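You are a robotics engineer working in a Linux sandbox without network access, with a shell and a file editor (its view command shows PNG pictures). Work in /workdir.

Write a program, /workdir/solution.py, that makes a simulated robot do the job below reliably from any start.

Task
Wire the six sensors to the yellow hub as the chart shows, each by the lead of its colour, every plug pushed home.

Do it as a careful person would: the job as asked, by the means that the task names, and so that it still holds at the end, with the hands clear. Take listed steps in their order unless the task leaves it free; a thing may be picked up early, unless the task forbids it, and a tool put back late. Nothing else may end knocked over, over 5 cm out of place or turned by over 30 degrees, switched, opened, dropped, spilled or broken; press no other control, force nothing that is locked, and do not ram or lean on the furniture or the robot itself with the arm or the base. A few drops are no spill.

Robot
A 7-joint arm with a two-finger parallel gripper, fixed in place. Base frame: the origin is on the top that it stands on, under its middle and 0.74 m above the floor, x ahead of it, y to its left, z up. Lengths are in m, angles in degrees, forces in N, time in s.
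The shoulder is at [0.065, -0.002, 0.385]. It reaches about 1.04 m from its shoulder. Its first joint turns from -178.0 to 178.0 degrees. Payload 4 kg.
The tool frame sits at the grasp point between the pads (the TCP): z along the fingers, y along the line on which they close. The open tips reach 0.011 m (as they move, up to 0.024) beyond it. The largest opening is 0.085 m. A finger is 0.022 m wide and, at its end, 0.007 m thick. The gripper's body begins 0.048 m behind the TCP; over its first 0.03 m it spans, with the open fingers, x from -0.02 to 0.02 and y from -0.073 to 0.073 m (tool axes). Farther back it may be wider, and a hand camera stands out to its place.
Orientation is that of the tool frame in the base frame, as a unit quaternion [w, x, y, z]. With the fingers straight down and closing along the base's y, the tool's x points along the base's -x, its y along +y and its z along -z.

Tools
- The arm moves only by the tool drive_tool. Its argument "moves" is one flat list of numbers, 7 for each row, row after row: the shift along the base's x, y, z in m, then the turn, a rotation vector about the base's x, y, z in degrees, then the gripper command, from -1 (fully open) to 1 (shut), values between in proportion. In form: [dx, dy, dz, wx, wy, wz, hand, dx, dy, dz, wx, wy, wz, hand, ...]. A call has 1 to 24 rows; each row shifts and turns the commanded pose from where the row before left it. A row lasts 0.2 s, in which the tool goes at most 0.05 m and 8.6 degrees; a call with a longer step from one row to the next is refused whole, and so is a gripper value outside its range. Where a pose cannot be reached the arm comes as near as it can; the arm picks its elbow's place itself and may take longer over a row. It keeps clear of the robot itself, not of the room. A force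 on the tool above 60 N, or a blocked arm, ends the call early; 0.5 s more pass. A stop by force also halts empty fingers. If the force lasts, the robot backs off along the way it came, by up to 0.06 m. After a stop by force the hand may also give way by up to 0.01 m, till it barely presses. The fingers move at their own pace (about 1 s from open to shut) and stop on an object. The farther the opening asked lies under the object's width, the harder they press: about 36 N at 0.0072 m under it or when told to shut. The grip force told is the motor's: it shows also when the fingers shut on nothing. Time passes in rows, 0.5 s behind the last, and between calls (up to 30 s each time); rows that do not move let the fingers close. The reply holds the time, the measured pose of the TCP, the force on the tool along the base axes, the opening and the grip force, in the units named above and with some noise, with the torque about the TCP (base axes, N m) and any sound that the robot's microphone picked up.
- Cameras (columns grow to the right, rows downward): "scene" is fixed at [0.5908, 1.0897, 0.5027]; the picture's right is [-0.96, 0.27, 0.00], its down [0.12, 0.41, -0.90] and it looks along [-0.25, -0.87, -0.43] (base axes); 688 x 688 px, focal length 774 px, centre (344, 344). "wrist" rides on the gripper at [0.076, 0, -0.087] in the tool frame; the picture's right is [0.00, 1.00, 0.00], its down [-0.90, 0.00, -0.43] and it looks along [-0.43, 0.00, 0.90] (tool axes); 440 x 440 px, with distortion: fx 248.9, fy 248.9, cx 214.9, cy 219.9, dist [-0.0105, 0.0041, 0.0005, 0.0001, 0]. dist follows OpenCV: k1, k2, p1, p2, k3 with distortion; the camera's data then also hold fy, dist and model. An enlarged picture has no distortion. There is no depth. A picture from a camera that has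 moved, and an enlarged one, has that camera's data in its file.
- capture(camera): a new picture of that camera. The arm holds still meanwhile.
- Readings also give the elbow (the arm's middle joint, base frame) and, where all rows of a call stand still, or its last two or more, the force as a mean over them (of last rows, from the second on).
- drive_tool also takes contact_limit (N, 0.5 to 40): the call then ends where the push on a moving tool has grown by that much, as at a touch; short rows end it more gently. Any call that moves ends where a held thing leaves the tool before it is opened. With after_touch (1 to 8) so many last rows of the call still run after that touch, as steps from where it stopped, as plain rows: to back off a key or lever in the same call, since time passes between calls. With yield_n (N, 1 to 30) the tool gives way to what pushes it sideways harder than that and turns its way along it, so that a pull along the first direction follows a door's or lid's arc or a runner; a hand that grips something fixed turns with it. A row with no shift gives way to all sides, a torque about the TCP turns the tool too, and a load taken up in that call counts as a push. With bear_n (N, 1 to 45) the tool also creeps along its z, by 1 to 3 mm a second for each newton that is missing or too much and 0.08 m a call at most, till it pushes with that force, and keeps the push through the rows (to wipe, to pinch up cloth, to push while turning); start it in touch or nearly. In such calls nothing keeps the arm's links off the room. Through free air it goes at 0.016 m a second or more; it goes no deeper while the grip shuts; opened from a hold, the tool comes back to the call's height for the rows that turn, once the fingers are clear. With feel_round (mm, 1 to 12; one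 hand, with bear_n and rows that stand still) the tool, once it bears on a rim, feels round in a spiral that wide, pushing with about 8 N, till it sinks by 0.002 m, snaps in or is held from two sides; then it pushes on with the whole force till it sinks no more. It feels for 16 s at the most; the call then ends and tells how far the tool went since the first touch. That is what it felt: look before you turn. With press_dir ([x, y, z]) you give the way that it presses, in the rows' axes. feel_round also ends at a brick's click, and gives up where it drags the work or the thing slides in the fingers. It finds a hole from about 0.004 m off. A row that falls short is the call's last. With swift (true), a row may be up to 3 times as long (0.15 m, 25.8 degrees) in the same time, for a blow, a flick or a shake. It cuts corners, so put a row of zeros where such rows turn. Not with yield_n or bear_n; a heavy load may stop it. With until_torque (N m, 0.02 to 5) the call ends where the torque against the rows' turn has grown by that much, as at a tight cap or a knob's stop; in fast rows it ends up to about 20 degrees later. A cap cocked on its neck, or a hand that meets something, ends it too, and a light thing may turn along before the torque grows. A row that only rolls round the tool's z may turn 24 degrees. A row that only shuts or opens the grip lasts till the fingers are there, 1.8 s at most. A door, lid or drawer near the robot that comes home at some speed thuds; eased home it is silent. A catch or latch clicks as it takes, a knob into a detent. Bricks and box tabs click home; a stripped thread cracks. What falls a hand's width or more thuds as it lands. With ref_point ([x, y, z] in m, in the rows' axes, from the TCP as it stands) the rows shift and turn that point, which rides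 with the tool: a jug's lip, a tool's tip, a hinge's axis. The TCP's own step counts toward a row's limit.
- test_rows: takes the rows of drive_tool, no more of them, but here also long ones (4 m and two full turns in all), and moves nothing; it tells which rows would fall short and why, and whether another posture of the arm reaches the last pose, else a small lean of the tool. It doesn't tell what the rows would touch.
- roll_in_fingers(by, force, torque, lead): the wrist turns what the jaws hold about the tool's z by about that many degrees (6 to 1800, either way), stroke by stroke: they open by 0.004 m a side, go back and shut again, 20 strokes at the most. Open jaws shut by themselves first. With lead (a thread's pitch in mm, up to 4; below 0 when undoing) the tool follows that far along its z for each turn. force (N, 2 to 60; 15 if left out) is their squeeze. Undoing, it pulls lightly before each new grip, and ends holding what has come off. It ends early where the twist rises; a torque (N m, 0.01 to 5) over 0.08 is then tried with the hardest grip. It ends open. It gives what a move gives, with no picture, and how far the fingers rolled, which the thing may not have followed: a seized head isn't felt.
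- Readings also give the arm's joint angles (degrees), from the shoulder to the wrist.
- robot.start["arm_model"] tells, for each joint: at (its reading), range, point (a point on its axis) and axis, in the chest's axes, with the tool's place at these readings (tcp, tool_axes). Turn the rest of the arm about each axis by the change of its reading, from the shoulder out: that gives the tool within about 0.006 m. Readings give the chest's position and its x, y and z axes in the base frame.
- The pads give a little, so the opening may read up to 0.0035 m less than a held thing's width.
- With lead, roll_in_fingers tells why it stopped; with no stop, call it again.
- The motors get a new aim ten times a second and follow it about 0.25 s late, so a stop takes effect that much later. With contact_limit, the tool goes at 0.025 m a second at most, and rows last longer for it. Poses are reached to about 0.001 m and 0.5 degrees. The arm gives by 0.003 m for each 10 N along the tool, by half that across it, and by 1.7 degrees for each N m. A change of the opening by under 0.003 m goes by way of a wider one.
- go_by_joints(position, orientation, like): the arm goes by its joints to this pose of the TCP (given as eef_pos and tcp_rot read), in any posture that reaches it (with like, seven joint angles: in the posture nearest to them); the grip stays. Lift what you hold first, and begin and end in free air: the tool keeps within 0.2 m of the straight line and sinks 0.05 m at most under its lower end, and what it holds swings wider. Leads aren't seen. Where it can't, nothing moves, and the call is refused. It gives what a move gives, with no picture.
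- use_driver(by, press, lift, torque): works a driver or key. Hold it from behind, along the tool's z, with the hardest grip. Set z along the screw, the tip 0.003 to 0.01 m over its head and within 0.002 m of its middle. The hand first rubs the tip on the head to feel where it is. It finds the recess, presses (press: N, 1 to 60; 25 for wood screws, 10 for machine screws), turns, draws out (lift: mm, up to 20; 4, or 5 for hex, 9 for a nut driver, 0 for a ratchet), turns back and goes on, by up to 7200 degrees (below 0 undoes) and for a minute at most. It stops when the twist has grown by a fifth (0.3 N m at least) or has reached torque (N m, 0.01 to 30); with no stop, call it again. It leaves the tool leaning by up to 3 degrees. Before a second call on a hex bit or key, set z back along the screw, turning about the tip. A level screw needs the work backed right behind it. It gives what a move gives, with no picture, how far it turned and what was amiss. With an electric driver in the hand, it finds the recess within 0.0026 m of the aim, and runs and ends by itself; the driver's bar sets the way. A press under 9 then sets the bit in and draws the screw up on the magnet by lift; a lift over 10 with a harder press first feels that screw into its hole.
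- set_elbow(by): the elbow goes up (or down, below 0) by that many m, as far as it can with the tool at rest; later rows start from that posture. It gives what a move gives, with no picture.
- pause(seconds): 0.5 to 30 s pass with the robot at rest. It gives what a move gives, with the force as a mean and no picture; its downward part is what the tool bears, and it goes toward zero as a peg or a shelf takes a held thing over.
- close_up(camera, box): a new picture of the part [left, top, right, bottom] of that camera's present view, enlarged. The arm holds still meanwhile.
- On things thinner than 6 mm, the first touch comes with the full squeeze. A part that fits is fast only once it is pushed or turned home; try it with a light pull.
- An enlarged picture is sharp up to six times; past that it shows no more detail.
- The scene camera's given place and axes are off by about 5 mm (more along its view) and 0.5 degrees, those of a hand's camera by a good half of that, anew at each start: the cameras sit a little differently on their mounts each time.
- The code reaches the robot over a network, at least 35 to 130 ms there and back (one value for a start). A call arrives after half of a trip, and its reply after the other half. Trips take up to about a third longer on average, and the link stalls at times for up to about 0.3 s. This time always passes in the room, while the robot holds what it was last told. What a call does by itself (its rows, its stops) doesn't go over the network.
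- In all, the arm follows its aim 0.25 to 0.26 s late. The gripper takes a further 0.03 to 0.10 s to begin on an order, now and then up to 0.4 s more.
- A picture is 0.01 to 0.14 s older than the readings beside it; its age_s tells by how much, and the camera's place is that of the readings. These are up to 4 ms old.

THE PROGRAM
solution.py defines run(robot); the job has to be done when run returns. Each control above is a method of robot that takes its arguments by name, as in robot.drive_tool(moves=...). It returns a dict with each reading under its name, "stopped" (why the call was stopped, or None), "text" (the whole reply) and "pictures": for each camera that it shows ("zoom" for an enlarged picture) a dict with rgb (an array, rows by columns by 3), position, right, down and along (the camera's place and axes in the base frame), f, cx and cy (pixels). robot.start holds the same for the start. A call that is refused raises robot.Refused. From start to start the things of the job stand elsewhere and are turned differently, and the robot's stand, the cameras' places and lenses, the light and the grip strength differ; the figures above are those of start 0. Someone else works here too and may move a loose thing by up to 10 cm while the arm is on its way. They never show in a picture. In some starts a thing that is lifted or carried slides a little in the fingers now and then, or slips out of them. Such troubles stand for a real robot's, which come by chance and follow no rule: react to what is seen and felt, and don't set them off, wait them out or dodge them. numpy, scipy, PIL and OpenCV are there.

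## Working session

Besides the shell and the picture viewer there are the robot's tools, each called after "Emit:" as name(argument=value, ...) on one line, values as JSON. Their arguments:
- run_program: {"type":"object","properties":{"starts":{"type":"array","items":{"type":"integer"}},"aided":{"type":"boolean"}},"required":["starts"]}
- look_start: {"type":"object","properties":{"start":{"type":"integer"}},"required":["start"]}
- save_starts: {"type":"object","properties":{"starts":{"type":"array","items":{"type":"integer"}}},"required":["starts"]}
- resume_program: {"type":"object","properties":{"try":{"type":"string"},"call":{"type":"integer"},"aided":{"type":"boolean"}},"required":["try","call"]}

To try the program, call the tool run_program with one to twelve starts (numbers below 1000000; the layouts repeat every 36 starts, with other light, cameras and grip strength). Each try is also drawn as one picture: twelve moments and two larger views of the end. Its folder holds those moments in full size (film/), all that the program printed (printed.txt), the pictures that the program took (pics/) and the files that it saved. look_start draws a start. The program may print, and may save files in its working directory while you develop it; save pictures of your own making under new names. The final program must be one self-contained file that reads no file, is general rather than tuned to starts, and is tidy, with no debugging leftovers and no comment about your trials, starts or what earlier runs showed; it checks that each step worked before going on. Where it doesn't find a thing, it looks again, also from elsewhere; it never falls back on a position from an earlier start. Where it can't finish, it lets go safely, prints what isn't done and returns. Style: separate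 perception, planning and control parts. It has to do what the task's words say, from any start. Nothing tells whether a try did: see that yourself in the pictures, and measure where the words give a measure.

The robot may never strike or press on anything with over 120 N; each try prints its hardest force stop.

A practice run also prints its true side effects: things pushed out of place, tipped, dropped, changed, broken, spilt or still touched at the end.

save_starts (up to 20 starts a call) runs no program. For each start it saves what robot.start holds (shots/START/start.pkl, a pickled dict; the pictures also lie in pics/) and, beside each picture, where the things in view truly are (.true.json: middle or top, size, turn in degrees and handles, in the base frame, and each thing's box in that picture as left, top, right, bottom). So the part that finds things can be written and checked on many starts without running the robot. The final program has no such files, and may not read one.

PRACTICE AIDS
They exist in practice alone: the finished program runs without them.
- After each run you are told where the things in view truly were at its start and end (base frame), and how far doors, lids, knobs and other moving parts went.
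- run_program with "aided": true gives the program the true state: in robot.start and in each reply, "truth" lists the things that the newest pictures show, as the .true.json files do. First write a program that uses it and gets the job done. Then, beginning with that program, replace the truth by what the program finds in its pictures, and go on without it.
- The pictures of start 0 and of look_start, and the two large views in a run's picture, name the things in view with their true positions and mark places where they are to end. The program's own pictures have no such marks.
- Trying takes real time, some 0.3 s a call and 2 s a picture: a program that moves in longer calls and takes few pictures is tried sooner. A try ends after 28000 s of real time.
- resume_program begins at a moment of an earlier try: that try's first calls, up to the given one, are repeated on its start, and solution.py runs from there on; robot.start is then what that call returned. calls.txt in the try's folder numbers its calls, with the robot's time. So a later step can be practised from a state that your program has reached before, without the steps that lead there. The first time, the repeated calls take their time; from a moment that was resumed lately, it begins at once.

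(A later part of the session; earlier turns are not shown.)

Emit:
run_program(starts=[0,1,4,7,12,14,15,17,19,24,29,33])

```text
start 0: the program ran to its end; ended at 17 s after 16 calls; force stops 0; side effects: none; picture: runs/007_start0/film.png
truly, at the start (base frame, m): yellow lead middle [0.361, 0.24, 0.003]; yellow plug middle [0.493, 0.395, 0.008], turned 139.0 degrees; yellow plug middle [0.23, 0.084, 0.008], turned 145.0 degrees; green lead middle [0.368, 0.428, 0.003]; green plug middle [0.507, 0.577, 0.008], turned 132.0 degrees; green plug middle [0.209, 0.302, 0.008], turned 112.0 degrees; purple lead middle [0.535, 0.299, 0.003]; purple plug middle [0.685, 0.437, 0.008], turned 122.0 degrees; purple plug middle [0.382, 0.162, 0.008], turned 124.0 degrees; orange lead middle [0.309, 0.326, 0.003]; orange plug middle [0.463, 0.46, 0.008], turned 128.0 degrees; orange plug middle [0.152, 0.194, 0.008], turned 127.0 degrees; blue lead middle [0.353, 0.103, 0.003]; blue plug middle [0.502, 0.242, 0.008], turned 123.0 degrees; blue plug middle [0.205, -0.039, 0.008], turned 127.0 degrees; red lead middle [0.304, 0.173, 0.004]
truly, at the end (base frame, m): yellow lead middle [0.361, 0.24, 0.003]; yellow plug middle [0.493, 0.395, 0.008], turned 139.0 degrees; yellow plug middle [0.23, 0.084, 0.008], turned 145.0 degrees; green lead middle [0.368, 0.428, 0.003]; green plug middle [0.507, 0.577, 0.008], turned 132.0 degrees; green plug middle [0.209, 0.302, 0.008], turned 112.0 degrees; purple lead middle [0.535, 0.299, 0.003]; purple plug middle [0.685, 0.437, 0.008], turned 122.0 degrees; purple plug middle [0.382, 0.162, 0.008], turned 124.0 degrees; orange lead middle [0.309, 0.326, 0.003]; orange plug middle [0.463, 0.46, 0.008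], turned 128.0 degrees; orange plug middle [0.152, 0.194, 0.008], turned 127.0 degrees; blue lead middle [0.353, 0.103, 0.003]; blue plug middle [0.502, 0.242, 0.008], turned 123.0 degrees; blue plug middle [0.205, -0.039, 0.008], turned 127.0 degrees; red lead middle [0.304, 0.173, 0.004]
[31.9, 11.6, -16.8, 92.8, 3.1, 76.0, 87.1] Pose(position=array([0.3266, 0.2758, 0.4126]), yaw=np.float64(136.20565238008172), pitch=np.float64(-0.25534424802028594), roll=np.float64(-0.02084903421014497)) Pose(position=array([0.32624304, 0.2764127 , 0.41264737]), yaw=np.float64(136.39958398780394), pitch=np.float64(-0.1900675259797886), roll=np.float64(-2.6615837715922667e-15))
Rail(x=np.float64(0.4449986999474013), y=np.float64(0.16332157113835455), yaw=np.float64(46.39958398780394)) Rail(x=np.float64(0.4441839783347992), y=np.float64(0.1453496551881104), yaw=np.float64(44.79445626129353))
True [27.7, 28.1, -9.4, 115.1, 18.6, 37.7, 84.4] [ 0.0013  0.0014 -0.0032]
True [90.8, 57.9, 60.5, 121.4, 72.5, -13.6, 41.9] [-0.0012  0.0005  0.0004]
True [80.7, 47.6, 24.4, 117.5, 41.4, 40.1, 36.2] [-0.0014  0.0005 -0.001 ]
True [66.5, 44.1, 21.6, 116.8, 16.8, 51.6, 34.6] [-0.0006  0.0028  0.0012]
(Rail(x=np.float64(0.44560670406990444), y=np.float64(0.14835478963014925), yaw=np.float64(45.03171254104591)), array([-0.00040758,  0.00153771, -0.00043324, -0.00838938,  0.27545343,
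       -0.01286345]), np.True_)
True [79.8, 27.1, 22.6, 112.1, 43.6, 64.9, 49.5] Pose(position=array([0.40595426, 0.18385465, 0.33351401]), yaw=np.float64(134.79445626129353), pitch=np.float64(50.52052561151985), roll=np.float64(3.6086087189669994e-16))

start 1: the program ran to its end; ended at 25 s after 16 calls; force stops 0; side effects: none; picture: runs/007_start1/film.png
truly, at the start (base frame, m): yellow lead middle [0.554, -0.202, 0.003]; yellow plug middle [0.692, -0.353, 0.008], turned 36.0 degrees; yellow plug middle [0.396, -0.075, 0.008], turned 57.0 degrees; green lead middle [0.637, -0.139, 0.003]; green plug middle [0.765, -0.299, 0.008], turned 35.0 degrees; green plug middle [0.512, 0.023, 0.008], turned 34.0 degrees; purple lead middle [0.481, -0.263, 0.004]; purple plug middle [0.651, -0.375, 0.008], turned 55.0 degrees; purple plug middle [0.313, -0.147, 0.008], turned 53.0 degrees; orange lead middle [0.528, -0.113, 0.003]; orange plug middle [0.688, -0.24, 0.008], turned 38.0 degrees; orange plug middle [0.369, 0.016, 0.008], turned 39.0 degrees; blue lead middle [0.453, -0.244, 0.003]; blue plug middle [0.584, -0.399, 0.008], turned 51.0 degrees; blue plug middle [0.328, -0.084, 0.008], turned 51.0 degrees; red lead middle [0.459, -0.152, 0.003]
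truly, at the end (base frame, m): yellow lead middle [0.554, -0.202, 0.003]; yellow plug middle [0.692, -0.353, 0.008], turned 36.0 degrees; yellow plug middle [0.396, -0.075, 0.008], turned 57.0 degrees; green lead middle [0.637, -0.139, 0.003]; green plug middle [0.765, -0.299, 0.008], turned 35.0 degrees; green plug middle [0.512, 0.023, 0.008], turned 34.0 degrees; purple lead middle [0.481, -0.263, 0.004]; purple plug middle [0.651, -0.375, 0.008], turned 55.0 degrees; purple plug middle [0.313, -0.147, 0.008], turned 53.0 degrees; orange lead middle [0.528, -0.113, 0.003]; orange plug middle [0.688, -0.24, 0.008], turned 38.0 degrees; orange plug middle [0.369, 0.016, 0.008], turned 39.0 degrees; blue lead middle [0.453, -0.244, 0.003]; blue plug middle [0.584, -0.399, 0.008], turned 51.0 degrees; blue plug middle [0.328, -0.084, 0.008], turned 51.0 degrees; red lead middle [0.459, -0.152, 0.003]
[-23.0, 24.8, -2.2, 73.3, 0.9, 81.9, 66.3] Pose(position=array([ 0.5134, -0.1779,  0.413 ]), yaw=np.float64(45.539494168735494), pitch=np.float64(-0.044353488801118765), roll=np.float64(0.10566890497601059)) Pose(position=array([ 0.51337495, -0.17785255,  0.41264737]), yaw=np.float64(405.52497325758003), pitch=np.float64(-0.19006752597978682), roll=np.float64(2.230083611392232e-15))
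Rail(x=np.float64(0.3984842854992374), y=np.float64(-0.2948681210011685), yaw=np.float64(315.52497325758003)) Rail(x=np.float64(0.43012014792945297), y=np.float64(-0.30199389649115915), yaw=np.float64(315.6335703745052))
True [-27.4, 37.9, 1.2, 92.8, 7.2, 51.5, 69.2] [-0.0012 -0.0024  0.0017]
True [-6.6, 53.6, 17.1, 87.1, 43.1, 38.6, 67.1] [-0.0005 -0.0006  0.0001]
True [0.2, 59.6, 18.4, 76.3, 22.7, 72.3, 46.4] [ 0.0022 -0.002   0.0001]
True [-6.8, 55.3, 18.7, 83.4, 1.7, 79.6, 28.0] [-0.0007  0.0004 -0.0011]
(Rail(x=np.float64(0.4318752759399646), y=np.float64(-0.30411701446041534), yaw=np.float64(314.93854976221013)), array([-0.00047805,  0.00068497,  0.00235287, -0.21530144,  0.23682255,
        0.21906963]), np.True_)
True [0.3, 46.5, 18.1, 72.0, 29.4, 90.6, 53.8] Pose(position=array([ 0.46806115, -0.26320438,  0.33351401]), yaw=np.float64(405.6335703745052), pitch=np.float64(50.520525611519865), roll=np.float64(-5.355426524693796e-15))

start 4: the program ran to its end; ended at 26 s after 16 calls; force stops 0; side effects: none; picture: runs/007_start4/film.png
truly, at the start (base frame, m): yellow lead middle [0.529, 0.335, 0.003]; yellow plug middle [0.733, 0.345, 0.008], turned 89.0 degrees; yellow plug middle [0.325, 0.328, 0.008], turned 89.0 degrees; green lead middle [0.471, 0.434, 0.003]; green plug middle [0.676, 0.435, 0.008], turned 86.0 degrees; green plug middle [0.267, 0.437, 0.008], turned 86.0 degrees; purple lead middle [0.516, 0.212, 0.003]; purple plug middle [0.72, 0.227, 0.008], turned 90.0 degrees; purple plug middle [0.312, 0.199, 0.008], turned 90.0 degrees; orange lead middle [0.374, 0.369, 0.003]; orange plug middle [0.579, 0.369, 0.008], turned 86.0 degrees; orange plug middle [0.17, 0.37, 0.008], turned 86.0 degrees; blue lead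 middle [0.361, 0.177, 0.003]; blue plug middle [0.565, 0.192, 0.008], turned 89.0 degrees; blue plug middle [0.156, 0.165, 0.008], turned 90.0 degrees; red lead middle [0.435, 0.296, 0.003]
truly, at the end (base frame, m): yellow lead middle [0.529, 0.335, 0.003]; yellow plug middle [0.733, 0.345, 0.008], turned 89.0 degrees; yellow plug middle [0.325, 0.328, 0.008], turned 89.0 degrees; green lead middle [0.471, 0.434, 0.003]; green plug middle [0.676, 0.435, 0.008], turned 86.0 degrees; green plug middle [0.267, 0.437, 0.008], turned 86.0 degrees; purple lead middle [0.516, 0.212, 0.003]; purple plug middle [0.72, 0.227, 0.008], turned 90.0 degrees; purple plug middle [0.312, 0.199, 0.008], turned 90.0 degrees; orange lead middle [0.374, 0.369, 0.003]; orange plug middle [0.579, 0.369, 0.008], turned 86.0 degrees; orange plug middle [0.17, 0.37, 0.008], turned 86.0 degrees; blue lead middle [0.361, 0.177, 0.003]; blue plug middle [0.565, 0.192, 0.008], turned 89.0 degrees; blue plug middle [0.156, 0.165, 0.008], turned 90.0 degrees; red lead middle [0.435, 0.296, 0.003]
[34.6, 25.7, -1.7, 71.9, 0.8, 82.5, 53.8] Pose(position=array([0.4604, 0.2888, 0.413 ]), yaw=np.float64(90.08104065248146), pitch=np.float64(0.08104065248147178), roll=np.float64(-0.08092610748498044)) Pose(position=array([0.46047649, 0.28879999, 0.41264737]), yaw=np.float64(90.31348968339019), pitch=np.float64(-0.1900675259797886), roll=np.float64(-1.919401249518172e-15))
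Rail(x=np.float64(0.46137374489073446), y=np.float64(0.12481308473607551), yaw=np.float64(0.3134896833901867)) Rail(x=np.float64(0.4691617722263745), y=np.float64(0.13403067382017855), yaw=np.float64(0.4507507337196622))
True [30.9, 35.5, 1.8, 98.7, 6.5, 49.3, 56.8] [-0.0005 -0.0002 -0.0025]
True [48.4, 53.0, 14.3, 88.2, 41.8, 46.2, 59.2] [ 0.0002 -0.0013 -0.001 ]
True [54.2, 59.8, 15.3, 74.7, 19.0, 79.2, 39.3] [0.0001 0.0004 0.0006]
True [48.6, 54.2, 16.6, 85.2, -3.7, 81.1, 19.1] [-0.0012  0.0006 -0.0001]
(Rail(x=np.float64(0.4703789045498484), y=np.float64(0.14081918950889738), yaw=np.float64(0.04951931510414234)), array([ 0.00058292, -0.00210248,  0.00519899,  0.13101535,  0.09004437,
       -0.10405769]), np.True_)
True [54.1, 47.4, 15.9, 69.6, 25.3, 98.4, 47.1] Pose(position=array([0.46873491, 0.18828898, 0.33351401]), yaw=np.float64(90.45075073371966), pitch=np.float64(50.520525611519865), roll=np.float64(-3.927343527985134e-15))

start 7: the program ran to its end; ended at 18 s after 16 calls; force stops 0; side effects: none; picture: runs/007_start7/film.png
truly, at the start (base frame, m): yellow lead middle [0.642, 0.428, 0.003]; yellow plug middle [0.847, 0.425, 0.008], turned 85.0 degrees; yellow plug middle [0.438, 0.433, 0.008], turned 85.0 degrees; green lead middle [0.583, 0.48, 0.003]; green plug middle [0.787, 0.474, 0.008], turned 85.0 degrees; green plug middle [0.378, 0.488, 0.008], turned 84.0 degrees; purple lead middle [0.524, 0.387, 0.003]; purple plug middle [0.724, 0.345, 0.008], turned 84.0 degrees; purple plug middle [0.325, 0.428, 0.008], turned 89.0 degrees; orange lead middle [0.449, 0.457, 0.003]; orange plug middle [0.654, 0.46, 0.008], turned 87.0 degrees; orange plug middle [0.245, 0.457, 0.008], turned 87.0 degrees; blue lead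 middle [0.393, 0.311, 0.003]; blue plug middle [0.598, 0.298, 0.008], turned 82.0 degrees; blue plug middle [0.189, 0.326, 0.008], turned 82.0 degrees; red lead middle [0.421, 0.38, 0.004]
truly, at the end (base frame, m): yellow lead middle [0.642, 0.428, 0.003]; yellow plug middle [0.847, 0.425, 0.008], turned 85.0 degrees; yellow plug middle [0.438, 0.433, 0.008], turned 85.0 degrees; green lead middle [0.583, 0.48, 0.003]; green plug middle [0.787, 0.474, 0.008], turned 85.0 degrees; green plug middle [0.378, 0.488, 0.008], turned 84.0 degrees; purple lead middle [0.524, 0.387, 0.003]; purple plug middle [0.724, 0.345, 0.008], turned 84.0 degrees; purple plug middle [0.325, 0.428, 0.008], turned 89.0 degrees; orange lead middle [0.449, 0.457, 0.003]; orange plug middle [0.654, 0.46, 0.008], turned 87.0 degrees; orange plug middle [0.245, 0.457, 0.008], turned 87.0 degrees; blue lead middle [0.393, 0.311, 0.003]; blue plug middle [0.598, 0.298, 0.008], turned 82.0 degrees; blue plug middle [0.189, 0.326, 0.008], turned 82.0 degrees; red lead middle [0.421, 0.38, 0.004]
[43.9, 48.8, 9.7, 30.3, -7.8, 100.8, 52.1] Pose(position=array([0.5287, 0.4177, 0.4118]), yaw=np.float64(91.13410452372214), pitch=np.float64(-0.5664227465069357), roll=np.float64(-0.08664676141450042)) Pose(position=array([0.5287086 , 0.41803767, 0.41238192]), yaw=np.float64(90.86945493897099), pitch=np.float64(-0.3909818481249463), roll=np.float64(-0.20363090693866825))
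Rail(x=np.float64(0.5326394876586964), y=np.float64(0.2556040294126919), yaw=np.float64(0.8694549389709857)) Rail(x=np.float64(0.5165581163255087), y=np.float64(0.2438122498652235), yaw=np.float64(-0.4874558680309755))
True [43.2, 46.8, 11.7, 75.2, -2.8, 63.0, 55.7] [ 0.0001 -0.0002 -0.0006]
True [52.9, 65.3, 19.7, 57.9, 25.7, 62.6, 71.7] [-0.0002  0.0013 -0.0001]
True [54.8, 76.9, 22.4, 32.9, 9.9, 104.3, 46.3] [ 0.0007 -0.      0.0005]
True [50.6, 67.0, 18.5, 53.3, -10.1, 101.7, 14.6] [-0.0006 -0.0002  0.0006]
(Rail(x=np.float64(0.5202092792926395), y=np.float64(0.24025930777595716), yaw=np.float64(0.042796338897580666)), array([ 0.00372511,  0.00128223, -0.0023407 , -0.36423691, -0.00722019,
       -0.04412966]), np.True_)
True [53.3, 68.6, 23.1, 34.6, 3.3, 117.7, 35.0] Pose(position=array([0.5123169 , 0.29387367, 0.33285661]), yaw=np.float64(89.51254413196902), pitch=np.float64(50.19562959165309), roll=np.float64(-1.5465578340759705))

start 12: the program ran to its end; ended at 26 s after 16 calls; force stops 0; side effects: none; picture: runs/007_start12/film.png
truly, at the start (base frame, m): yellow lead middle [0.621, 0.177, 0.003]; yellow plug middle [0.825, 0.171, 0.008], turned 84.0 degrees; yellow plug middle [0.416, 0.186, 0.008], turned 85.0 degrees; green lead middle [0.675, 0.224, 0.003]; green plug middle [0.879, 0.21, 0.008], turned 91.0 degrees; green plug middle [0.472, 0.232, 0.008], turned -86.0 degrees; purple lead middle [0.642, 0.076, 0.003]; purple plug middle [0.846, 0.058, 0.008], turned 82.0 degrees; purple plug middle [0.439, 0.096, 0.008], turned 83.0 degrees; orange lead middle [0.512, 0.232, 0.003]; orange plug middle [0.711, 0.187, 0.008], turned 66.0 degrees; orange plug middle [0.312, 0.272, 0.008], turned 75.0 degrees; blue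 lead middle [0.496, 0.064, 0.003]; blue plug middle [0.7, 0.05, 0.008], turned 76.0 degrees; blue plug middle [0.292, 0.071, 0.008], turned 85.0 degrees; red lead middle [0.471, 0.139, 0.003]
truly, at the end (base frame, m): yellow lead middle [0.621, 0.177, 0.003]; yellow plug middle [0.825, 0.171, 0.008], turned 84.0 degrees; yellow plug middle [0.416, 0.186, 0.008], turned 85.0 degrees; green lead middle [0.675, 0.224, 0.003]; green plug middle [0.879, 0.21, 0.008], turned 91.0 degrees; green plug middle [0.472, 0.232, 0.008], turned -86.0 degrees; purple lead middle [0.642, 0.076, 0.003]; purple plug middle [0.846, 0.058, 0.008], turned 82.0 degrees; purple plug middle [0.439, 0.096, 0.008], turned 83.0 degrees; orange lead middle [0.512, 0.232, 0.003]; orange plug middle [0.711, 0.187, 0.008], turned 66.0 degrees; orange plug middle [0.312, 0.272, 0.008], turned 75.0 degrees; blue lead middle [0.496, 0.064, 0.003]; blue plug middle [0.7, 0.05, 0.008], turned 76.0 degrees; blue plug middle [0.292, 0.071, 0.008], turned 85.0 degrees; red lead middle [0.471, 0.139, 0.003]
[14.4, 26.7, -1.2, 70.4, 0.4, 82.7, 73.2] Pose(position=array([0.544 , 0.1328, 0.4127]), yaw=np.float64(88.70317486756207), pitch=np.float64(-0.1638946557133049), roll=np.float64(-0.16022644681529402)) Pose(position=array([0.54379376, 0.1327551 , 0.41264737]), yaw=np.float64(88.86586668237818), pitch=np.float64(-0.19006752597979037), roll=np.float64(7.057534747361116e-16))
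Rail(x=np.float64(0.5405479082751917), y=np.float64(-0.03120213179421874), yaw=np.float64(-1.134133317621816)) Rail(x=np.float64(0.5149892215676073), y=np.float64(-0.01562784259989414), yaw=np.float64(0.3171307786324003))
True [11.6, 34.9, 1.1, 99.9, 8.6, 47.0, 73.8] [-0.      0.0022 -0.0021]
True [37.1, 51.0, 22.3, 97.0, 46.6, 29.5, 64.9] [-0.0004 -0.     -0.0019]
True [44.2, 55.7, 22.1, 88.9, 23.5, 62.7, 47.2] [-0.0004 -0.     -0.0007]
True [36.5, 52.3, 23.0, 93.4, 2.5, 72.0, 33.4] [ 0.0005  0.0011 -0.0009]
(Rail(x=np.float64(0.52019688784366), y=np.float64(-0.00957324020572964), yaw=np.float64(-0.0002389087993592553)), array([ 0.00140724, -0.0031923 ,  0.00235614,  0.00353529,  0.28695395,
        0.33811028]), np.True_)
True [45.1, 41.2, 23.8, 84.6, 30.0, 81.6, 55.4] Pose(position=array([0.5146889 , 0.03863131, 0.33351401]), yaw=np.float64(90.3171307786324), pitch=np.float64(50.520525611519865), roll=np.float64(3.4438463358881694e-14))

start 14: the program ran to its end; ended at 20 s after 16 calls; force stops 0; side effects: none; picture: runs/007_start14/film.png
truly, at the start (base frame, m): yellow lead middle [0.478, 0.258, 0.005]; yellow plug middle [0.676, 0.216, 0.008], turned -98.0 degrees; yellow plug middle [0.285, 0.319, 0.008], turned 80.0 degrees; green lead middle [0.604, 0.406, 0.003]; green plug middle [0.809, 0.398, 0.008], turned 84.0 degrees; green plug middle [0.4, 0.417, 0.008], turned 83.0 degrees; purple lead middle [0.499, 0.243, 0.005]; purple plug middle [0.701, 0.269, 0.008], turned -86.0 degrees; purple plug middle [0.297, 0.252, 0.008], turned 79.0 degrees; orange lead middle [0.394, 0.341, 0.003]; orange plug middle [0.597, 0.364, 0.008], turned 89.0 degrees; orange plug middle [0.191, 0.321, 0.008], turned 88.0 degrees; blue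 lead middle [0.357, 0.218, 0.003]; blue plug middle [0.561, 0.204, 0.008], turned 81.0 degrees; blue plug middle [0.153, 0.235, 0.008], turned 81.0 degrees; red lead middle [0.379, 0.272, 0.003]
truly, at the end (base frame, m): yellow lead middle [0.478, 0.258, 0.005]; yellow plug middle [0.676, 0.216, 0.008], turned -98.0 degrees; yellow plug middle [0.285, 0.319, 0.008], turned 80.0 degrees; green lead middle [0.604, 0.406, 0.003]; green plug middle [0.809, 0.398, 0.008], turned 84.0 degrees; green plug middle [0.4, 0.417, 0.008], turned 83.0 degrees; purple lead middle [0.499, 0.243, 0.005]; purple plug middle [0.701, 0.269, 0.008], turned -86.0 degrees; purple plug middle [0.297, 0.252, 0.008], turned 79.0 degrees; orange lead middle [0.394, 0.341, 0.003]; orange plug middle [0.597, 0.364, 0.008], turned 89.0 degrees; orange plug middle [0.191, 0.321, 0.008], turned 88.0 degrees; blue lead middle [0.357, 0.218, 0.003]; blue plug middle [0.561, 0.204, 0.008], turned 81.0 degrees; blue plug middle [0.153, 0.235, 0.008], turned 81.0 degrees; red lead middle [0.379, 0.272, 0.003]
[37.6, 24.0, -1.6, 74.6, 0.5, 81.4, 53.9] Pose(position=array([0.4348, 0.3023, 0.4129]), yaw=np.float64(92.99999996490325), pitch=np.float64(-0.08316464786582703), roll=np.float64(0.07892030545461876)) Pose(position=array([0.43489099, 0.30221555, 0.41264737]), yaw=np.float64(92.7813894614404), pitch=np.float64(-0.19006752597978505), roll=np.float64(1.0528088796879324e-15))
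Rail(x=np.float64(0.4428486293241907), y=np.float64(0.13841938152325542), yaw=np.float64(2.781389461440394)) Rail(x=np.float64(0.47068130069250586), y=np.float64(0.14201654942883743), yaw=np.float64(-0.7649286267573361))
True [31.3, 36.3, 1.6, 96.8, 6.6, 50.7, 54.7] [ 0.0013 -0.0012 -0.0011]
True [48.7, 53.8, 14.5, 85.8, 39.7, 48.1, 59.5] [-0.0008  0.0005 -0.0004]
True [54.4, 61.1, 15.9, 71.6, 17.7, 81.7, 39.0] [-0.0009  0.0008  0.0017]
True [48.8, 55.4, 17.1, 82.6, -4.9, 82.8, 18.1] [ 0.0008  0.0001 -0.0019]
(Rail(x=np.float64(0.4705037011703832), y=np.float64(0.14000522014770708), yaw=np.float64(0.04041001701973028)), array([ 0.00132545,  0.00216473,  0.0029623 , -0.15850255, -0.18665157,
        0.0168513 ]), np.True_)
True [54.4, 49.0, 16.6, 66.8, 24.3, 100.3, 46.7] Pose(position=array([0.47140568, 0.1962717 , 0.33351401]), yaw=np.float64(89.23507137324266), pitch=np.float64(50.520525611519865), roll=np.float64(1.2873560053223342e-14))

start 15: the program ran to its end; ended at 19 s after 16 calls; force stops 0; side effects: none; picture: runs/007_start15/film.png
truly, at the start (base frame, m): yellow lead middle [0.469, 0.322, 0.003]; yellow plug middle [0.669, 0.281, 0.008], turned 66.0 degrees; yellow plug middle [0.269, 0.366, 0.008], turned 66.0 degrees; green lead middle [0.556, 0.373, 0.003]; green plug middle [0.76, 0.385, 0.008], turned 90.0 degrees; green plug middle [0.352, 0.364, 0.008], turned 89.0 degrees; purple lead middle [0.503, 0.179, 0.003]; purple plug middle [0.705, 0.15, 0.008], turned 83.0 degrees; purple plug middle [0.301, 0.209, 0.008], turned 82.0 degrees; orange lead middle [0.287, 0.309, 0.006]; orange plug middle [0.46, 0.399, 0.008], turned -45.0 degrees; orange plug middle [0.086, 0.291, 0.008], turned 93.0 degrees; blue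 lead middle [0.371, 0.14, 0.003]; blue plug middle [0.571, 0.11, 0.008], turned 63.0 degrees; blue plug middle [0.167, 0.136, 0.008], turned 87.0 degrees; red lead middle [0.407, 0.244, 0.003]
truly, at the end (base frame, m): yellow lead middle [0.469, 0.322, 0.003]; yellow plug middle [0.669, 0.281, 0.008], turned 66.0 degrees; yellow plug middle [0.269, 0.366, 0.008], turned 66.0 degrees; green lead middle [0.556, 0.373, 0.003]; green plug middle [0.76, 0.385, 0.008], turned 90.0 degrees; green plug middle [0.352, 0.364, 0.008], turned 89.0 degrees; purple lead middle [0.503, 0.179, 0.003]; purple plug middle [0.705, 0.15, 0.008], turned 83.0 degrees; purple plug middle [0.301, 0.209, 0.008], turned 82.0 degrees; orange lead middle [0.287, 0.309, 0.006]; orange plug middle [0.46, 0.399, 0.008], turned -45.0 degrees; orange plug middle [0.086, 0.291, 0.008], turned 93.0 degrees; blue lead middle [0.371, 0.14, 0.003]; blue plug middle [0.571, 0.11, 0.008], turned 63.0 degrees; blue plug middle [0.167, 0.136, 0.008], turned 87.0 degrees; red lead middle [0.407, 0.244, 0.003]
[26.3, 21.2, -6.6, 79.1, 2.4, 79.9, 57.3] Pose(position=array([0.4542, 0.2359, 0.413 ]), yaw=np.float64(90.16208130496294), pitch=np.float64(0.0), roll=np.float64(0.0)) Pose(position=array([0.45418468, 0.23529774, 0.41264737]), yaw=np.float64(90.04516968715654), pitch=np.float64(-0.1900675259797886), roll=np.float64(1.9077346231558727e-15))
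Rail(x=np.float64(0.45431396038687355), y=np.float64(0.0713084371947295), yaw=np.float64(0.04516968715653891)) Rail(x=np.float64(0.46890054024330846), y=np.float64(0.08758562404707594), yaw=np.float64(-0.2324695803647858))
True [22.3, 33.4, -3.0, 102.3, 10.5, 47.8, 57.6] [ 0.     -0.0011  0.0017]
True [43.3, 50.6, 11.8, 94.1, 48.8, 43.0, 54.6] [-0.0005  0.0002 -0.0007]
True [49.5, 56.5, 12.0, 82.7, 23.6, 74.1, 36.4] [-0.0013 -0.      0.0003]
True [42.3, 51.8, 12.2, 90.8, 1.4, 76.9, 17.9] [ 0.0004  0.0009 -0.0008]
(Rail(x=np.float64(0.47076464340857566), y=np.float64(0.09067906967318372), yaw=np.float64(0.15351203846415104)), array([ 0.00233949,  0.00024429, -0.00159984,  0.00875702, -0.03535363,
       -0.23464616]), np.True_)
True [49.2, 43.4, 11.6, 77.6, 29.3, 94.4, 44.0] Pose(position=array([0.46912069, 0.14184516, 0.33351401]), yaw=np.float64(89.76753041963521), pitch=np.float64(50.520525611519865), roll=np.float64(-6.043177914061131e-15))

start 17: the program ran to its end; ended at 22 s after 16 calls; force stops 0; side effects: none; picture: runs/007_start17/film.png
truly, at the start (base frame, m): yellow lead middle [0.269, -0.47, 0.003]; yellow plug middle [0.305, -0.671, 0.008], turned -1.0 degrees; yellow plug middle [0.24, -0.267, 0.008], turned -6.0 degrees; green lead middle [0.382, -0.562, 0.003]; green plug middle [0.368, -0.766, 0.008], turned -7.0 degrees; green plug middle [0.399, -0.358, 0.008], turned -10.0 degrees; purple lead middle [0.211, -0.472, 0.004]; purple plug middle [0.253, -0.673, 0.008], turned 6.0 degrees; purple plug middle [0.169, -0.272, 0.008], turned 101.0 degrees; orange lead middle [0.376, -0.421, 0.004]; orange plug middle [0.414, -0.622, 0.008], turned 34.0 degrees; orange plug middle [0.363, -0.218, 0.008], turned -8.0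 degrees; blue lead middle [0.191, -0.388, 0.003]; blue plug middle [0.203, -0.593, 0.008], turned 1.0 degrees; blue plug middle [0.182, -0.184, 0.008], turned 3.0 degrees; red lead middle [0.261, -0.383, 0.004]
truly, at the end (base frame, m): yellow lead middle [0.269, -0.47, 0.003]; yellow plug middle [0.305, -0.671, 0.008], turned -1.0 degrees; yellow plug middle [0.24, -0.267, 0.008], turned -6.0 degrees; green lead middle [0.382, -0.562, 0.003]; green plug middle [0.368, -0.766, 0.008], turned -7.0 degrees; green plug middle [0.399, -0.358, 0.008], turned -10.0 degrees; purple lead middle [0.211, -0.472, 0.004]; purple plug middle [0.253, -0.673, 0.008], turned 6.0 degrees; purple plug middle [0.169, -0.272, 0.008], turned 101.0 degrees; orange lead middle [0.376, -0.421, 0.004]; orange plug middle [0.414, -0.622, 0.008], turned 34.0 degrees; orange plug middle [0.363, -0.218, 0.008], turned -8.0 degrees; blue lead middle [0.191, -0.388, 0.003]; blue plug middle [0.203, -0.593, 0.008], turned 1.0 degrees; blue plug middle [0.182, -0.184, 0.008], turned 3.0 degrees; red lead middle [0.261, -0.383, 0.004]
[-60.7, 28.8, 1.6, 67.0, -0.9, 84.2, 62.9] Pose(position=array([ 0.3065, -0.453 ,  0.4119]), yaw=np.float64(0.6876556829240766), pitch=np.float64(-0.11527503348466117), roll=np.float64(0.11389975650319091)) Pose(position=array([ 0.3066842 , -0.45283275,  0.41264737]), yaw=np.float64(360.9117359306797), pitch=np.float64(-0.19006752597979037), roll=np.float64(-2.3932375562749837e-15))
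Rail(x=np.float64(0.14271560583839116), y=np.float64(-0.4554421722001327), yaw=np.float64(270.9117359306797)) Rail(x=np.float64(0.13674844004909542), y=np.float64(-0.4695591701813355), yaw=np.float64(270.65818889665957))
True [-65.5, 38.3, 6.3, 92.5, 3.2, 51.6, 69.2] [-0.0001  0.001  -0.0005]
True [-46.8, 54.9, 20.6, 84.7, 36.7, 40.3, 70.3] [0.0011 0.0003 0.0009]
True [-40.3, 61.1, 22.5, 73.6, 17.6, 74.6, 48.3] [0.     0.0004 0.0003]
True [-46.6, 56.5, 23.1, 81.3, -2.7, 81.7, 29.3] [-0.0003 -0.0003  0.0003]
(Rail(x=np.float64(0.1406439956521392), y=np.float64(-0.46950594005264146), yaw=np.float64(269.98075332776807)), array([ 0.00116149, -0.00142504, -0.00521319, -0.11421672, -0.09265777,
        0.30655407]), np.True_)
True [-39.6, 48.8, 24.5, 69.0, 24.7, 91.9, 56.7] Pose(position=array([ 0.19100484, -0.46893587,  0.33351401]), yaw=np.float64(360.65818889665957), pitch=np.float64(50.520525611519865), roll=np.float64(-8.339408169424912e-15))

start 19: the program ran to its end; ended at 19 s after 16 calls; force stops 0; side effects: none; picture: runs/007_start19/film.png
truly, at the start (base frame, m): yellow lead middle [0.489, 0.319, 0.004]; yellow plug middle [0.691, 0.348, 0.008], turned 90.0 degrees; yellow plug middle [0.289, 0.277, 0.008], turned -175.0 degrees; green lead middle [0.47, 0.396, 0.003]; green plug middle [0.674, 0.394, 0.008], turned 85.0 degrees; green plug middle [0.266, 0.413, 0.008], turned 74.0 degrees; purple lead middle [0.663, 0.158, 0.003]; purple plug middle [0.865, 0.128, 0.008], turned 74.0 degrees; purple plug middle [0.461, 0.188, 0.008], turned 79.0 degrees; orange lead middle [0.394, 0.374, 0.003]; orange plug middle [0.597, 0.353, 0.008], turned 80.0 degrees; orange plug middle [0.191, 0.398, 0.008], turned 81.0 degrees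; blue lead middle [0.466, 0.211, 0.003]; blue plug middle [0.668, 0.179, 0.008], turned 74.0 degrees; blue plug middle [0.264, 0.246, 0.008], turned 74.0 degrees; red lead middle [0.365, 0.312, 0.003]
truly, at the end (base frame, m): yellow lead middle [0.489, 0.319, 0.004]; yellow plug middle [0.691, 0.348, 0.008], turned 90.0 degrees; yellow plug middle [0.289, 0.277, 0.008], turned -175.0 degrees; green lead middle [0.47, 0.396, 0.003]; green plug middle [0.674, 0.394, 0.008], turned 85.0 degrees; green plug middle [0.266, 0.413, 0.008], turned 74.0 degrees; purple lead middle [0.663, 0.158, 0.003]; purple plug middle [0.865, 0.128, 0.008], turned 74.0 degrees; purple plug middle [0.461, 0.188, 0.008], turned 79.0 degrees; orange lead middle [0.394, 0.374, 0.003]; orange plug middle [0.597, 0.353, 0.008], turned 80.0 degrees; orange plug middle [0.191, 0.398, 0.008], turned 81.0 degrees; blue lead middle [0.466, 0.211, 0.003]; blue plug middle [0.668, 0.179, 0.008], turned 74.0 degrees; blue plug middle [0.264, 0.246, 0.008], turned 74.0 degrees; red lead middle [0.365, 0.312, 0.003]
[28.2, 14.9, -16.9, 88.6, 4.3, 76.9, 49.4] Pose(position=array([0.3669, 0.2697, 0.4127]), yaw=np.float64(94.94372090679234), pitch=np.float64(-0.23934686579145567), roll=np.float64(-0.09143038835431407)) Pose(position=array([0.36684109, 0.26956287, 0.41264737]), yaw=np.float64(94.78917375044337), pitch=np.float64(-0.1900675259797886), roll=np.float64(-4.719162203291077e-15))
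Rail(x=np.float64(0.380532484636296), y=np.float64(0.10614605725205216), yaw=np.float64(4.78917375044337)) Rail(x=np.float64(0.46716337147696785), y=np.float64(0.13995857176678783), yaw=np.float64(0.15799968014741458))
True [24.1, 36.4, -9.6, 97.4, 14.9, 51.7, 48.1] [ 0.0004 -0.0011 -0.    ]
True [42.6, 53.0, 3.1, 86.5, 50.6, 52.7, 52.6] [ 0.0009  0.0007 -0.0002]
True [48.8, 60.3, 3.6, 72.4, 26.5, 83.5, 32.0] [-0.0005  0.0032 -0.0008]
True [41.6, 53.8, 3.6, 84.0, 3.6, 81.9, 10.5] [-0.0008 -0.0003  0.0005]
(Rail(x=np.float64(0.4693665814284801), y=np.float64(0.1407852747338895), yaw=np.float64(-0.05016824676447224)), array([ 0.00178442,  0.00121216,  0.00164952, -0.05628642,  0.00717696,
        0.24772041]), np.True_)
True [48.4, 47.8, 3.4, 68.1, 31.2, 102.5, 40.8] Pose(position=array([0.46701374, 0.19421835, 0.33351401]), yaw=np.float64(90.15799968014741), pitch=np.float64(50.520525611519865), roll=np.float64(-9.02486019079642e-15))

start 24: the program ran to its end; ended at 20 s after 16 calls; force stops 0; side effects: none; picture: runs/007_start24/film.png
truly, at the start (base frame, m): yellow lead middle [0.556, 0.413, 0.003]; yellow plug middle [0.76, 0.408, 0.008], turned 85.0 degrees; yellow plug middle [0.351, 0.421, 0.008], turned 85.0 degrees; green lead middle [0.537, 0.492, 0.003]; green plug middle [0.741, 0.487, 0.008], turned 85.0 degrees; green plug middle [0.333, 0.5, 0.008], turned 84.0 degrees; purple lead middle [0.68, 0.322, 0.004]; purple plug middle [0.88, 0.286, 0.008], turned 81.0 degrees; purple plug middle [0.484, 0.377, 0.008], turned 167.0 degrees; orange lead middle [0.408, 0.467, 0.003]; orange plug middle [0.612, 0.449, 0.008], turned 81.0 degrees; orange plug middle [0.205, 0.488, 0.008], turned 81.0 degrees; blue lead middle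 [0.547, 0.319, 0.008]; blue plug middle [0.747, 0.343, 0.008], turned -80.0 degrees; blue plug middle [0.349, 0.351, 0.008], turned 73.0 degrees; red lead middle [0.489, 0.336, 0.003]
truly, at the end (base frame, m): yellow lead middle [0.556, 0.413, 0.003]; yellow plug middle [0.76, 0.408, 0.008], turned 85.0 degrees; yellow plug middle [0.351, 0.421, 0.008], turned 85.0 degrees; green lead middle [0.537, 0.492, 0.003]; green plug middle [0.741, 0.487, 0.008], turned 85.0 degrees; green plug middle [0.333, 0.5, 0.008], turned 84.0 degrees; purple lead middle [0.68, 0.322, 0.004]; purple plug middle [0.88, 0.286, 0.008], turned 81.0 degrees; purple plug middle [0.484, 0.377, 0.008], turned 167.0 degrees; orange lead middle [0.408, 0.467, 0.003]; orange plug middle [0.612, 0.449, 0.008], turned 81.0 degrees; orange plug middle [0.205, 0.488, 0.008], turned 81.0 degrees; blue lead middle [0.547, 0.319, 0.008]; blue plug middle [0.747, 0.343, 0.008], turned -80.0 degrees; blue plug middle [0.349, 0.351, 0.008], turned 73.0 degrees; red lead middle [0.489, 0.336, 0.003]
[41.3, 47.1, 8.7, 33.6, -6.4, 99.6, 54.2] Pose(position=array([0.5413, 0.3892, 0.4121]), yaw=np.float64(90.6483174378117), pitch=np.float64(0.1620761169777215), roll=np.float64(0.0009169782224113071)) Pose(position=array([0.54102454, 0.38922627, 0.41264737]), yaw=np.float64(90.42680659388553), pitch=np.float64(-0.19006752597977794), roll=np.float64(-1.0126980217975123e-14))
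Rail(x=np.float64(0.5422461147427816), y=np.float64(0.22524145861720365), yaw=np.float64(0.42680659388552356)) Rail(x=np.float64(0.5161448693947792), y=np.float64(0.23161136517263445), yaw=np.float64(-0.24262846839520913))
True [41.4, 45.2, 10.5, 77.6, -2.4, 61.5, 57.2] [-0.0002 -0.0011  0.002 ]
True [51.9, 63.8, 18.7, 60.8, 26.8, 61.0, 72.1] [-0.0003  0.0001  0.0014]
True [54.9, 74.5, 21.6, 38.7, 10.5, 100.4, 45.8] [-0.0003  0.0008 -0.0001]
True [51.2, 65.7, 20.6, 56.8, -10.7, 99.6, 16.5] [-0.0006  0.0006  0.0013]
(Rail(x=np.float64(0.5199683333556304), y=np.float64(0.24035881311270943), yaw=np.float64(0.06700229697838711)), array([ 2.93420174e-03, -2.50795179e-03,  2.29549716e-04,  2.36187514e-01,
        1.07784127e-01, -1.12810955e-01]), np.True_)
True [55.5, 66.9, 31.0, 34.1, 5.2, 117.3, 48.2] Pose(position=array([0.51637464, 0.28587086, 0.33351401]), yaw=np.float64(89.75737153160479), pitch=np.float64(50.52052561151988), roll=np.float64(2.0991066373237516e-14))

start 29: the program ran to its end; ended at 25 s after 16 calls; force stops 0; side effects: none; picture: runs/007_start29/film.png
truly, at the start (base frame, m): yellow lead middle [0.532, 0.384, 0.003]; yellow plug middle [0.736, 0.394, 0.008], turned 89.0 degrees; yellow plug middle [0.328, 0.376, 0.008], turned 89.0 degrees; green lead middle [0.604, 0.459, 0.003]; green plug middle [0.809, 0.465, 0.008], turned 88.0 degrees; green plug middle [0.4, 0.456, 0.008], turned 87.0 degrees; purple lead middle [0.693, 0.213, 0.003]; purple plug middle [0.897, 0.221, 0.008], turned 78.0 degrees; purple plug middle [0.489, 0.2, 0.008], turned 85.0 degrees; orange lead middle [0.434, 0.43, 0.003]; orange plug middle [0.637, 0.404, 0.008], turned 79.0 degrees; orange plug middle [0.232, 0.458, 0.008],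 turned 79.0 degrees; blue lead middle [0.543, 0.289, 0.003]; blue plug middle [0.748, 0.287, 0.008], turned 85.0 degrees; blue plug middle [0.339, 0.295, 0.008], turned 85.0 degrees; red lead middle [0.357, 0.235, 0.003]
truly, at the end (base frame, m): yellow lead middle [0.532, 0.384, 0.003]; yellow plug middle [0.736, 0.394, 0.008], turned 89.0 degrees; yellow plug middle [0.328, 0.376, 0.008], turned 89.0 degrees; green lead middle [0.604, 0.459, 0.003]; green plug middle [0.809, 0.465, 0.008], turned 88.0 degrees; green plug middle [0.4, 0.456, 0.008], turned 87.0 degrees; purple lead middle [0.693, 0.213, 0.003]; purple plug middle [0.897, 0.221, 0.008], turned 78.0 degrees; purple plug middle [0.489, 0.2, 0.008], turned 85.0 degrees; orange lead middle [0.434, 0.43, 0.003]; orange plug middle [0.637, 0.404, 0.008], turned 79.0 degrees; orange plug middle [0.232, 0.458, 0.008], turned 79.0 degrees; blue lead middle [0.543, 0.289, 0.003]; blue plug middle [0.748, 0.287, 0.008], turned 85.0 degrees; blue plug middle [0.339, 0.295, 0.008], turned 85.0 degrees; red lead middle [0.357, 0.235, 0.003]
[41.0, 41.9, 10.9, 43.9, -7.5, 94.5, 55.0] Pose(position=array([0.5346, 0.3605, 0.4121]), yaw=np.float64(88.37930690858597), pitch=np.float64(-0.32409712326687823), roll=np.float64(0.0045840932707034675)) Pose(position=array([0.5342115 , 0.36061461, 0.41264737]), yaw=np.float64(88.50129849537699), pitch=np.float64(-0.19006752597978682), roll=np.float64(-5.57354575802911e-17))
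Rail(x=np.float64(0.5299224693581722), y=np.float64(0.19668135608835569), yaw=np.float64(-1.4987015046230139)) Rail(x=np.float64(0.5205059173224654), y=np.float64(0.18890450426813668), yaw=np.float64(-0.22750026367884768))
True [38.0, 43.2, 10.4, 82.4, -1.3, 58.6, 60.5] [-0.0006  0.      0.0009]
True [51.0, 61.0, 21.1, 69.0, 27.6, 54.3, 72.3] [-0.001  -0.0003  0.0016]
True [54.3, 70.1, 22.6, 50.5, 11.8, 92.7, 47.0] [-0.0003 -0.0006  0.0006]
True [50.1, 63.3, 23.1, 64.2, -9.7, 95.2, 21.4] [ 0.0006 -0.0001  0.0012]
(Rail(x=np.float64(0.5210068961064558), y=np.float64(0.19046700662925384), yaw=np.float64(0.10523992024242382)), array([ 3.64319898e-04, -1.94193496e-04, -5.97785548e-03, -8.07130190e-02,
       -9.75227426e-03, -4.07761905e-01]), np.True_)
True [53.8, 61.0, 25.2, 42.1, 18.9, 110.7, 56.9] Pose(position=array([0.52072136, 0.24316406, 0.33351401]), yaw=np.float64(89.77249973632115), pitch=np.float64(50.520525611519865), roll=np.float64(2.088838690989196e-14))

start 33: the program ran to its end; ended at 25 s after 16 calls; force stops 0; side effects: none; picture: runs/007_start33/film.png
truly, at the start (base frame, m): yellow lead middle [0.522, 0.23, 0.003]; yellow plug middle [0.724, 0.263, 0.008], turned 100.0 degrees; yellow plug middle [0.32, 0.199, 0.008], turned 105.0 degrees; green lead middle [0.629, 0.37, 0.003]; green plug middle [0.834, 0.375, 0.008], turned 88.0 degrees; green plug middle [0.425, 0.368, 0.008], turned 87.0 degrees; purple lead middle [0.535, 0.261, 0.004]; purple plug middle [0.734, 0.22, 0.008], turned 98.0 degrees; purple plug middle [0.332, 0.272, 0.008], turned 97.0 degrees; orange lead middle [0.472, 0.329, 0.003]; orange plug middle [0.676, 0.314, 0.008], turned 82.0 degrees; orange plug middle [0.268, 0.346, 0.008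], turned 82.0 degrees; blue lead middle [0.421, 0.171, 0.003]; blue plug middle [0.626, 0.158, 0.008], turned 82.0 degrees; blue plug middle [0.218, 0.187, 0.008], turned 82.0 degrees; red lead middle [0.383, 0.232, 0.005]
truly, at the end (base frame, m): yellow lead middle [0.522, 0.23, 0.003]; yellow plug middle [0.724, 0.263, 0.008], turned 100.0 degrees; yellow plug middle [0.32, 0.199, 0.008], turned 105.0 degrees; green lead middle [0.629, 0.37, 0.003]; green plug middle [0.834, 0.375, 0.008], turned 88.0 degrees; green plug middle [0.425, 0.368, 0.008], turned 87.0 degrees; purple lead middle [0.535, 0.261, 0.004]; purple plug middle [0.734, 0.22, 0.008], turned 98.0 degrees; purple plug middle [0.332, 0.272, 0.008], turned 97.0 degrees; orange lead middle [0.472, 0.329, 0.003]; orange plug middle [0.676, 0.314, 0.008], turned 82.0 degrees; orange plug middle [0.268, 0.346, 0.008], turned 82.0 degrees; blue lead middle [0.421, 0.171, 0.003]; blue plug middle [0.626, 0.158, 0.008], turned 82.0 degrees; blue plug middle [0.218, 0.187, 0.008], turned 82.0 degrees; red lead middle [0.383, 0.232, 0.005]
[30.4, 31.4, 4.7, 62.7, -2.6, 85.9, 62.5] Pose(position=array([0.5301, 0.2524, 0.412 ]), yaw=np.float64(88.70340662526954), pitch=np.float64(-0.16206055501457736), roll=np.float64(0.0018337803549520633)) Pose(position=array([0.53030489, 0.25249068, 0.41264737]), yaw=np.float64(88.85396175334662), pitch=np.float64(-0.1900675259797886), roll=np.float64(-3.8053721525229974e-15))
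Rail(x=np.float64(0.5270249720073474), y=np.float64(0.08853412714916531), yaw=np.float64(-1.1460382466533723)) Rail(x=np.float64(0.525053258787163), y=np.float64(0.08842940509446254), yaw=np.float64(0.25413684114211793))
True [26.5, 38.5, 7.1, 91.8, 2.7, 52.5, 67.7] [0.     0.0002 0.001 ]
True [44.9, 55.4, 21.4, 84.0, 35.1, 41.5, 70.3] [-0.0013  0.0004  0.0002]
True [51.2, 61.9, 23.8, 72.1, 15.7, 76.1, 48.9] [-0.0003  0.0002  0.0009]
True [45.1, 57.6, 25.2, 80.0, -5.4, 83.5, 29.6] [ 0.0003 -0.0004 -0.0002]
(Rail(x=np.float64(0.5207330246443101), y=np.float64(0.09026257350645991), yaw=np.float64(0.022313995329791666)), array([-0.00165031,  0.00065598,  0.00052123, -0.01306092, -0.2884899 ,
        0.32802891]), np.True_)
True [51.4, 50.1, 25.6, 66.6, 23.2, 93.9, 56.8] Pose(position=array([0.52481259, 0.14268885, 0.33351401]), yaw=np.float64(90.25413684114211), pitch=np.float64(50.520525611519865), roll=np.float64(-1.951000952834958e-14))
```

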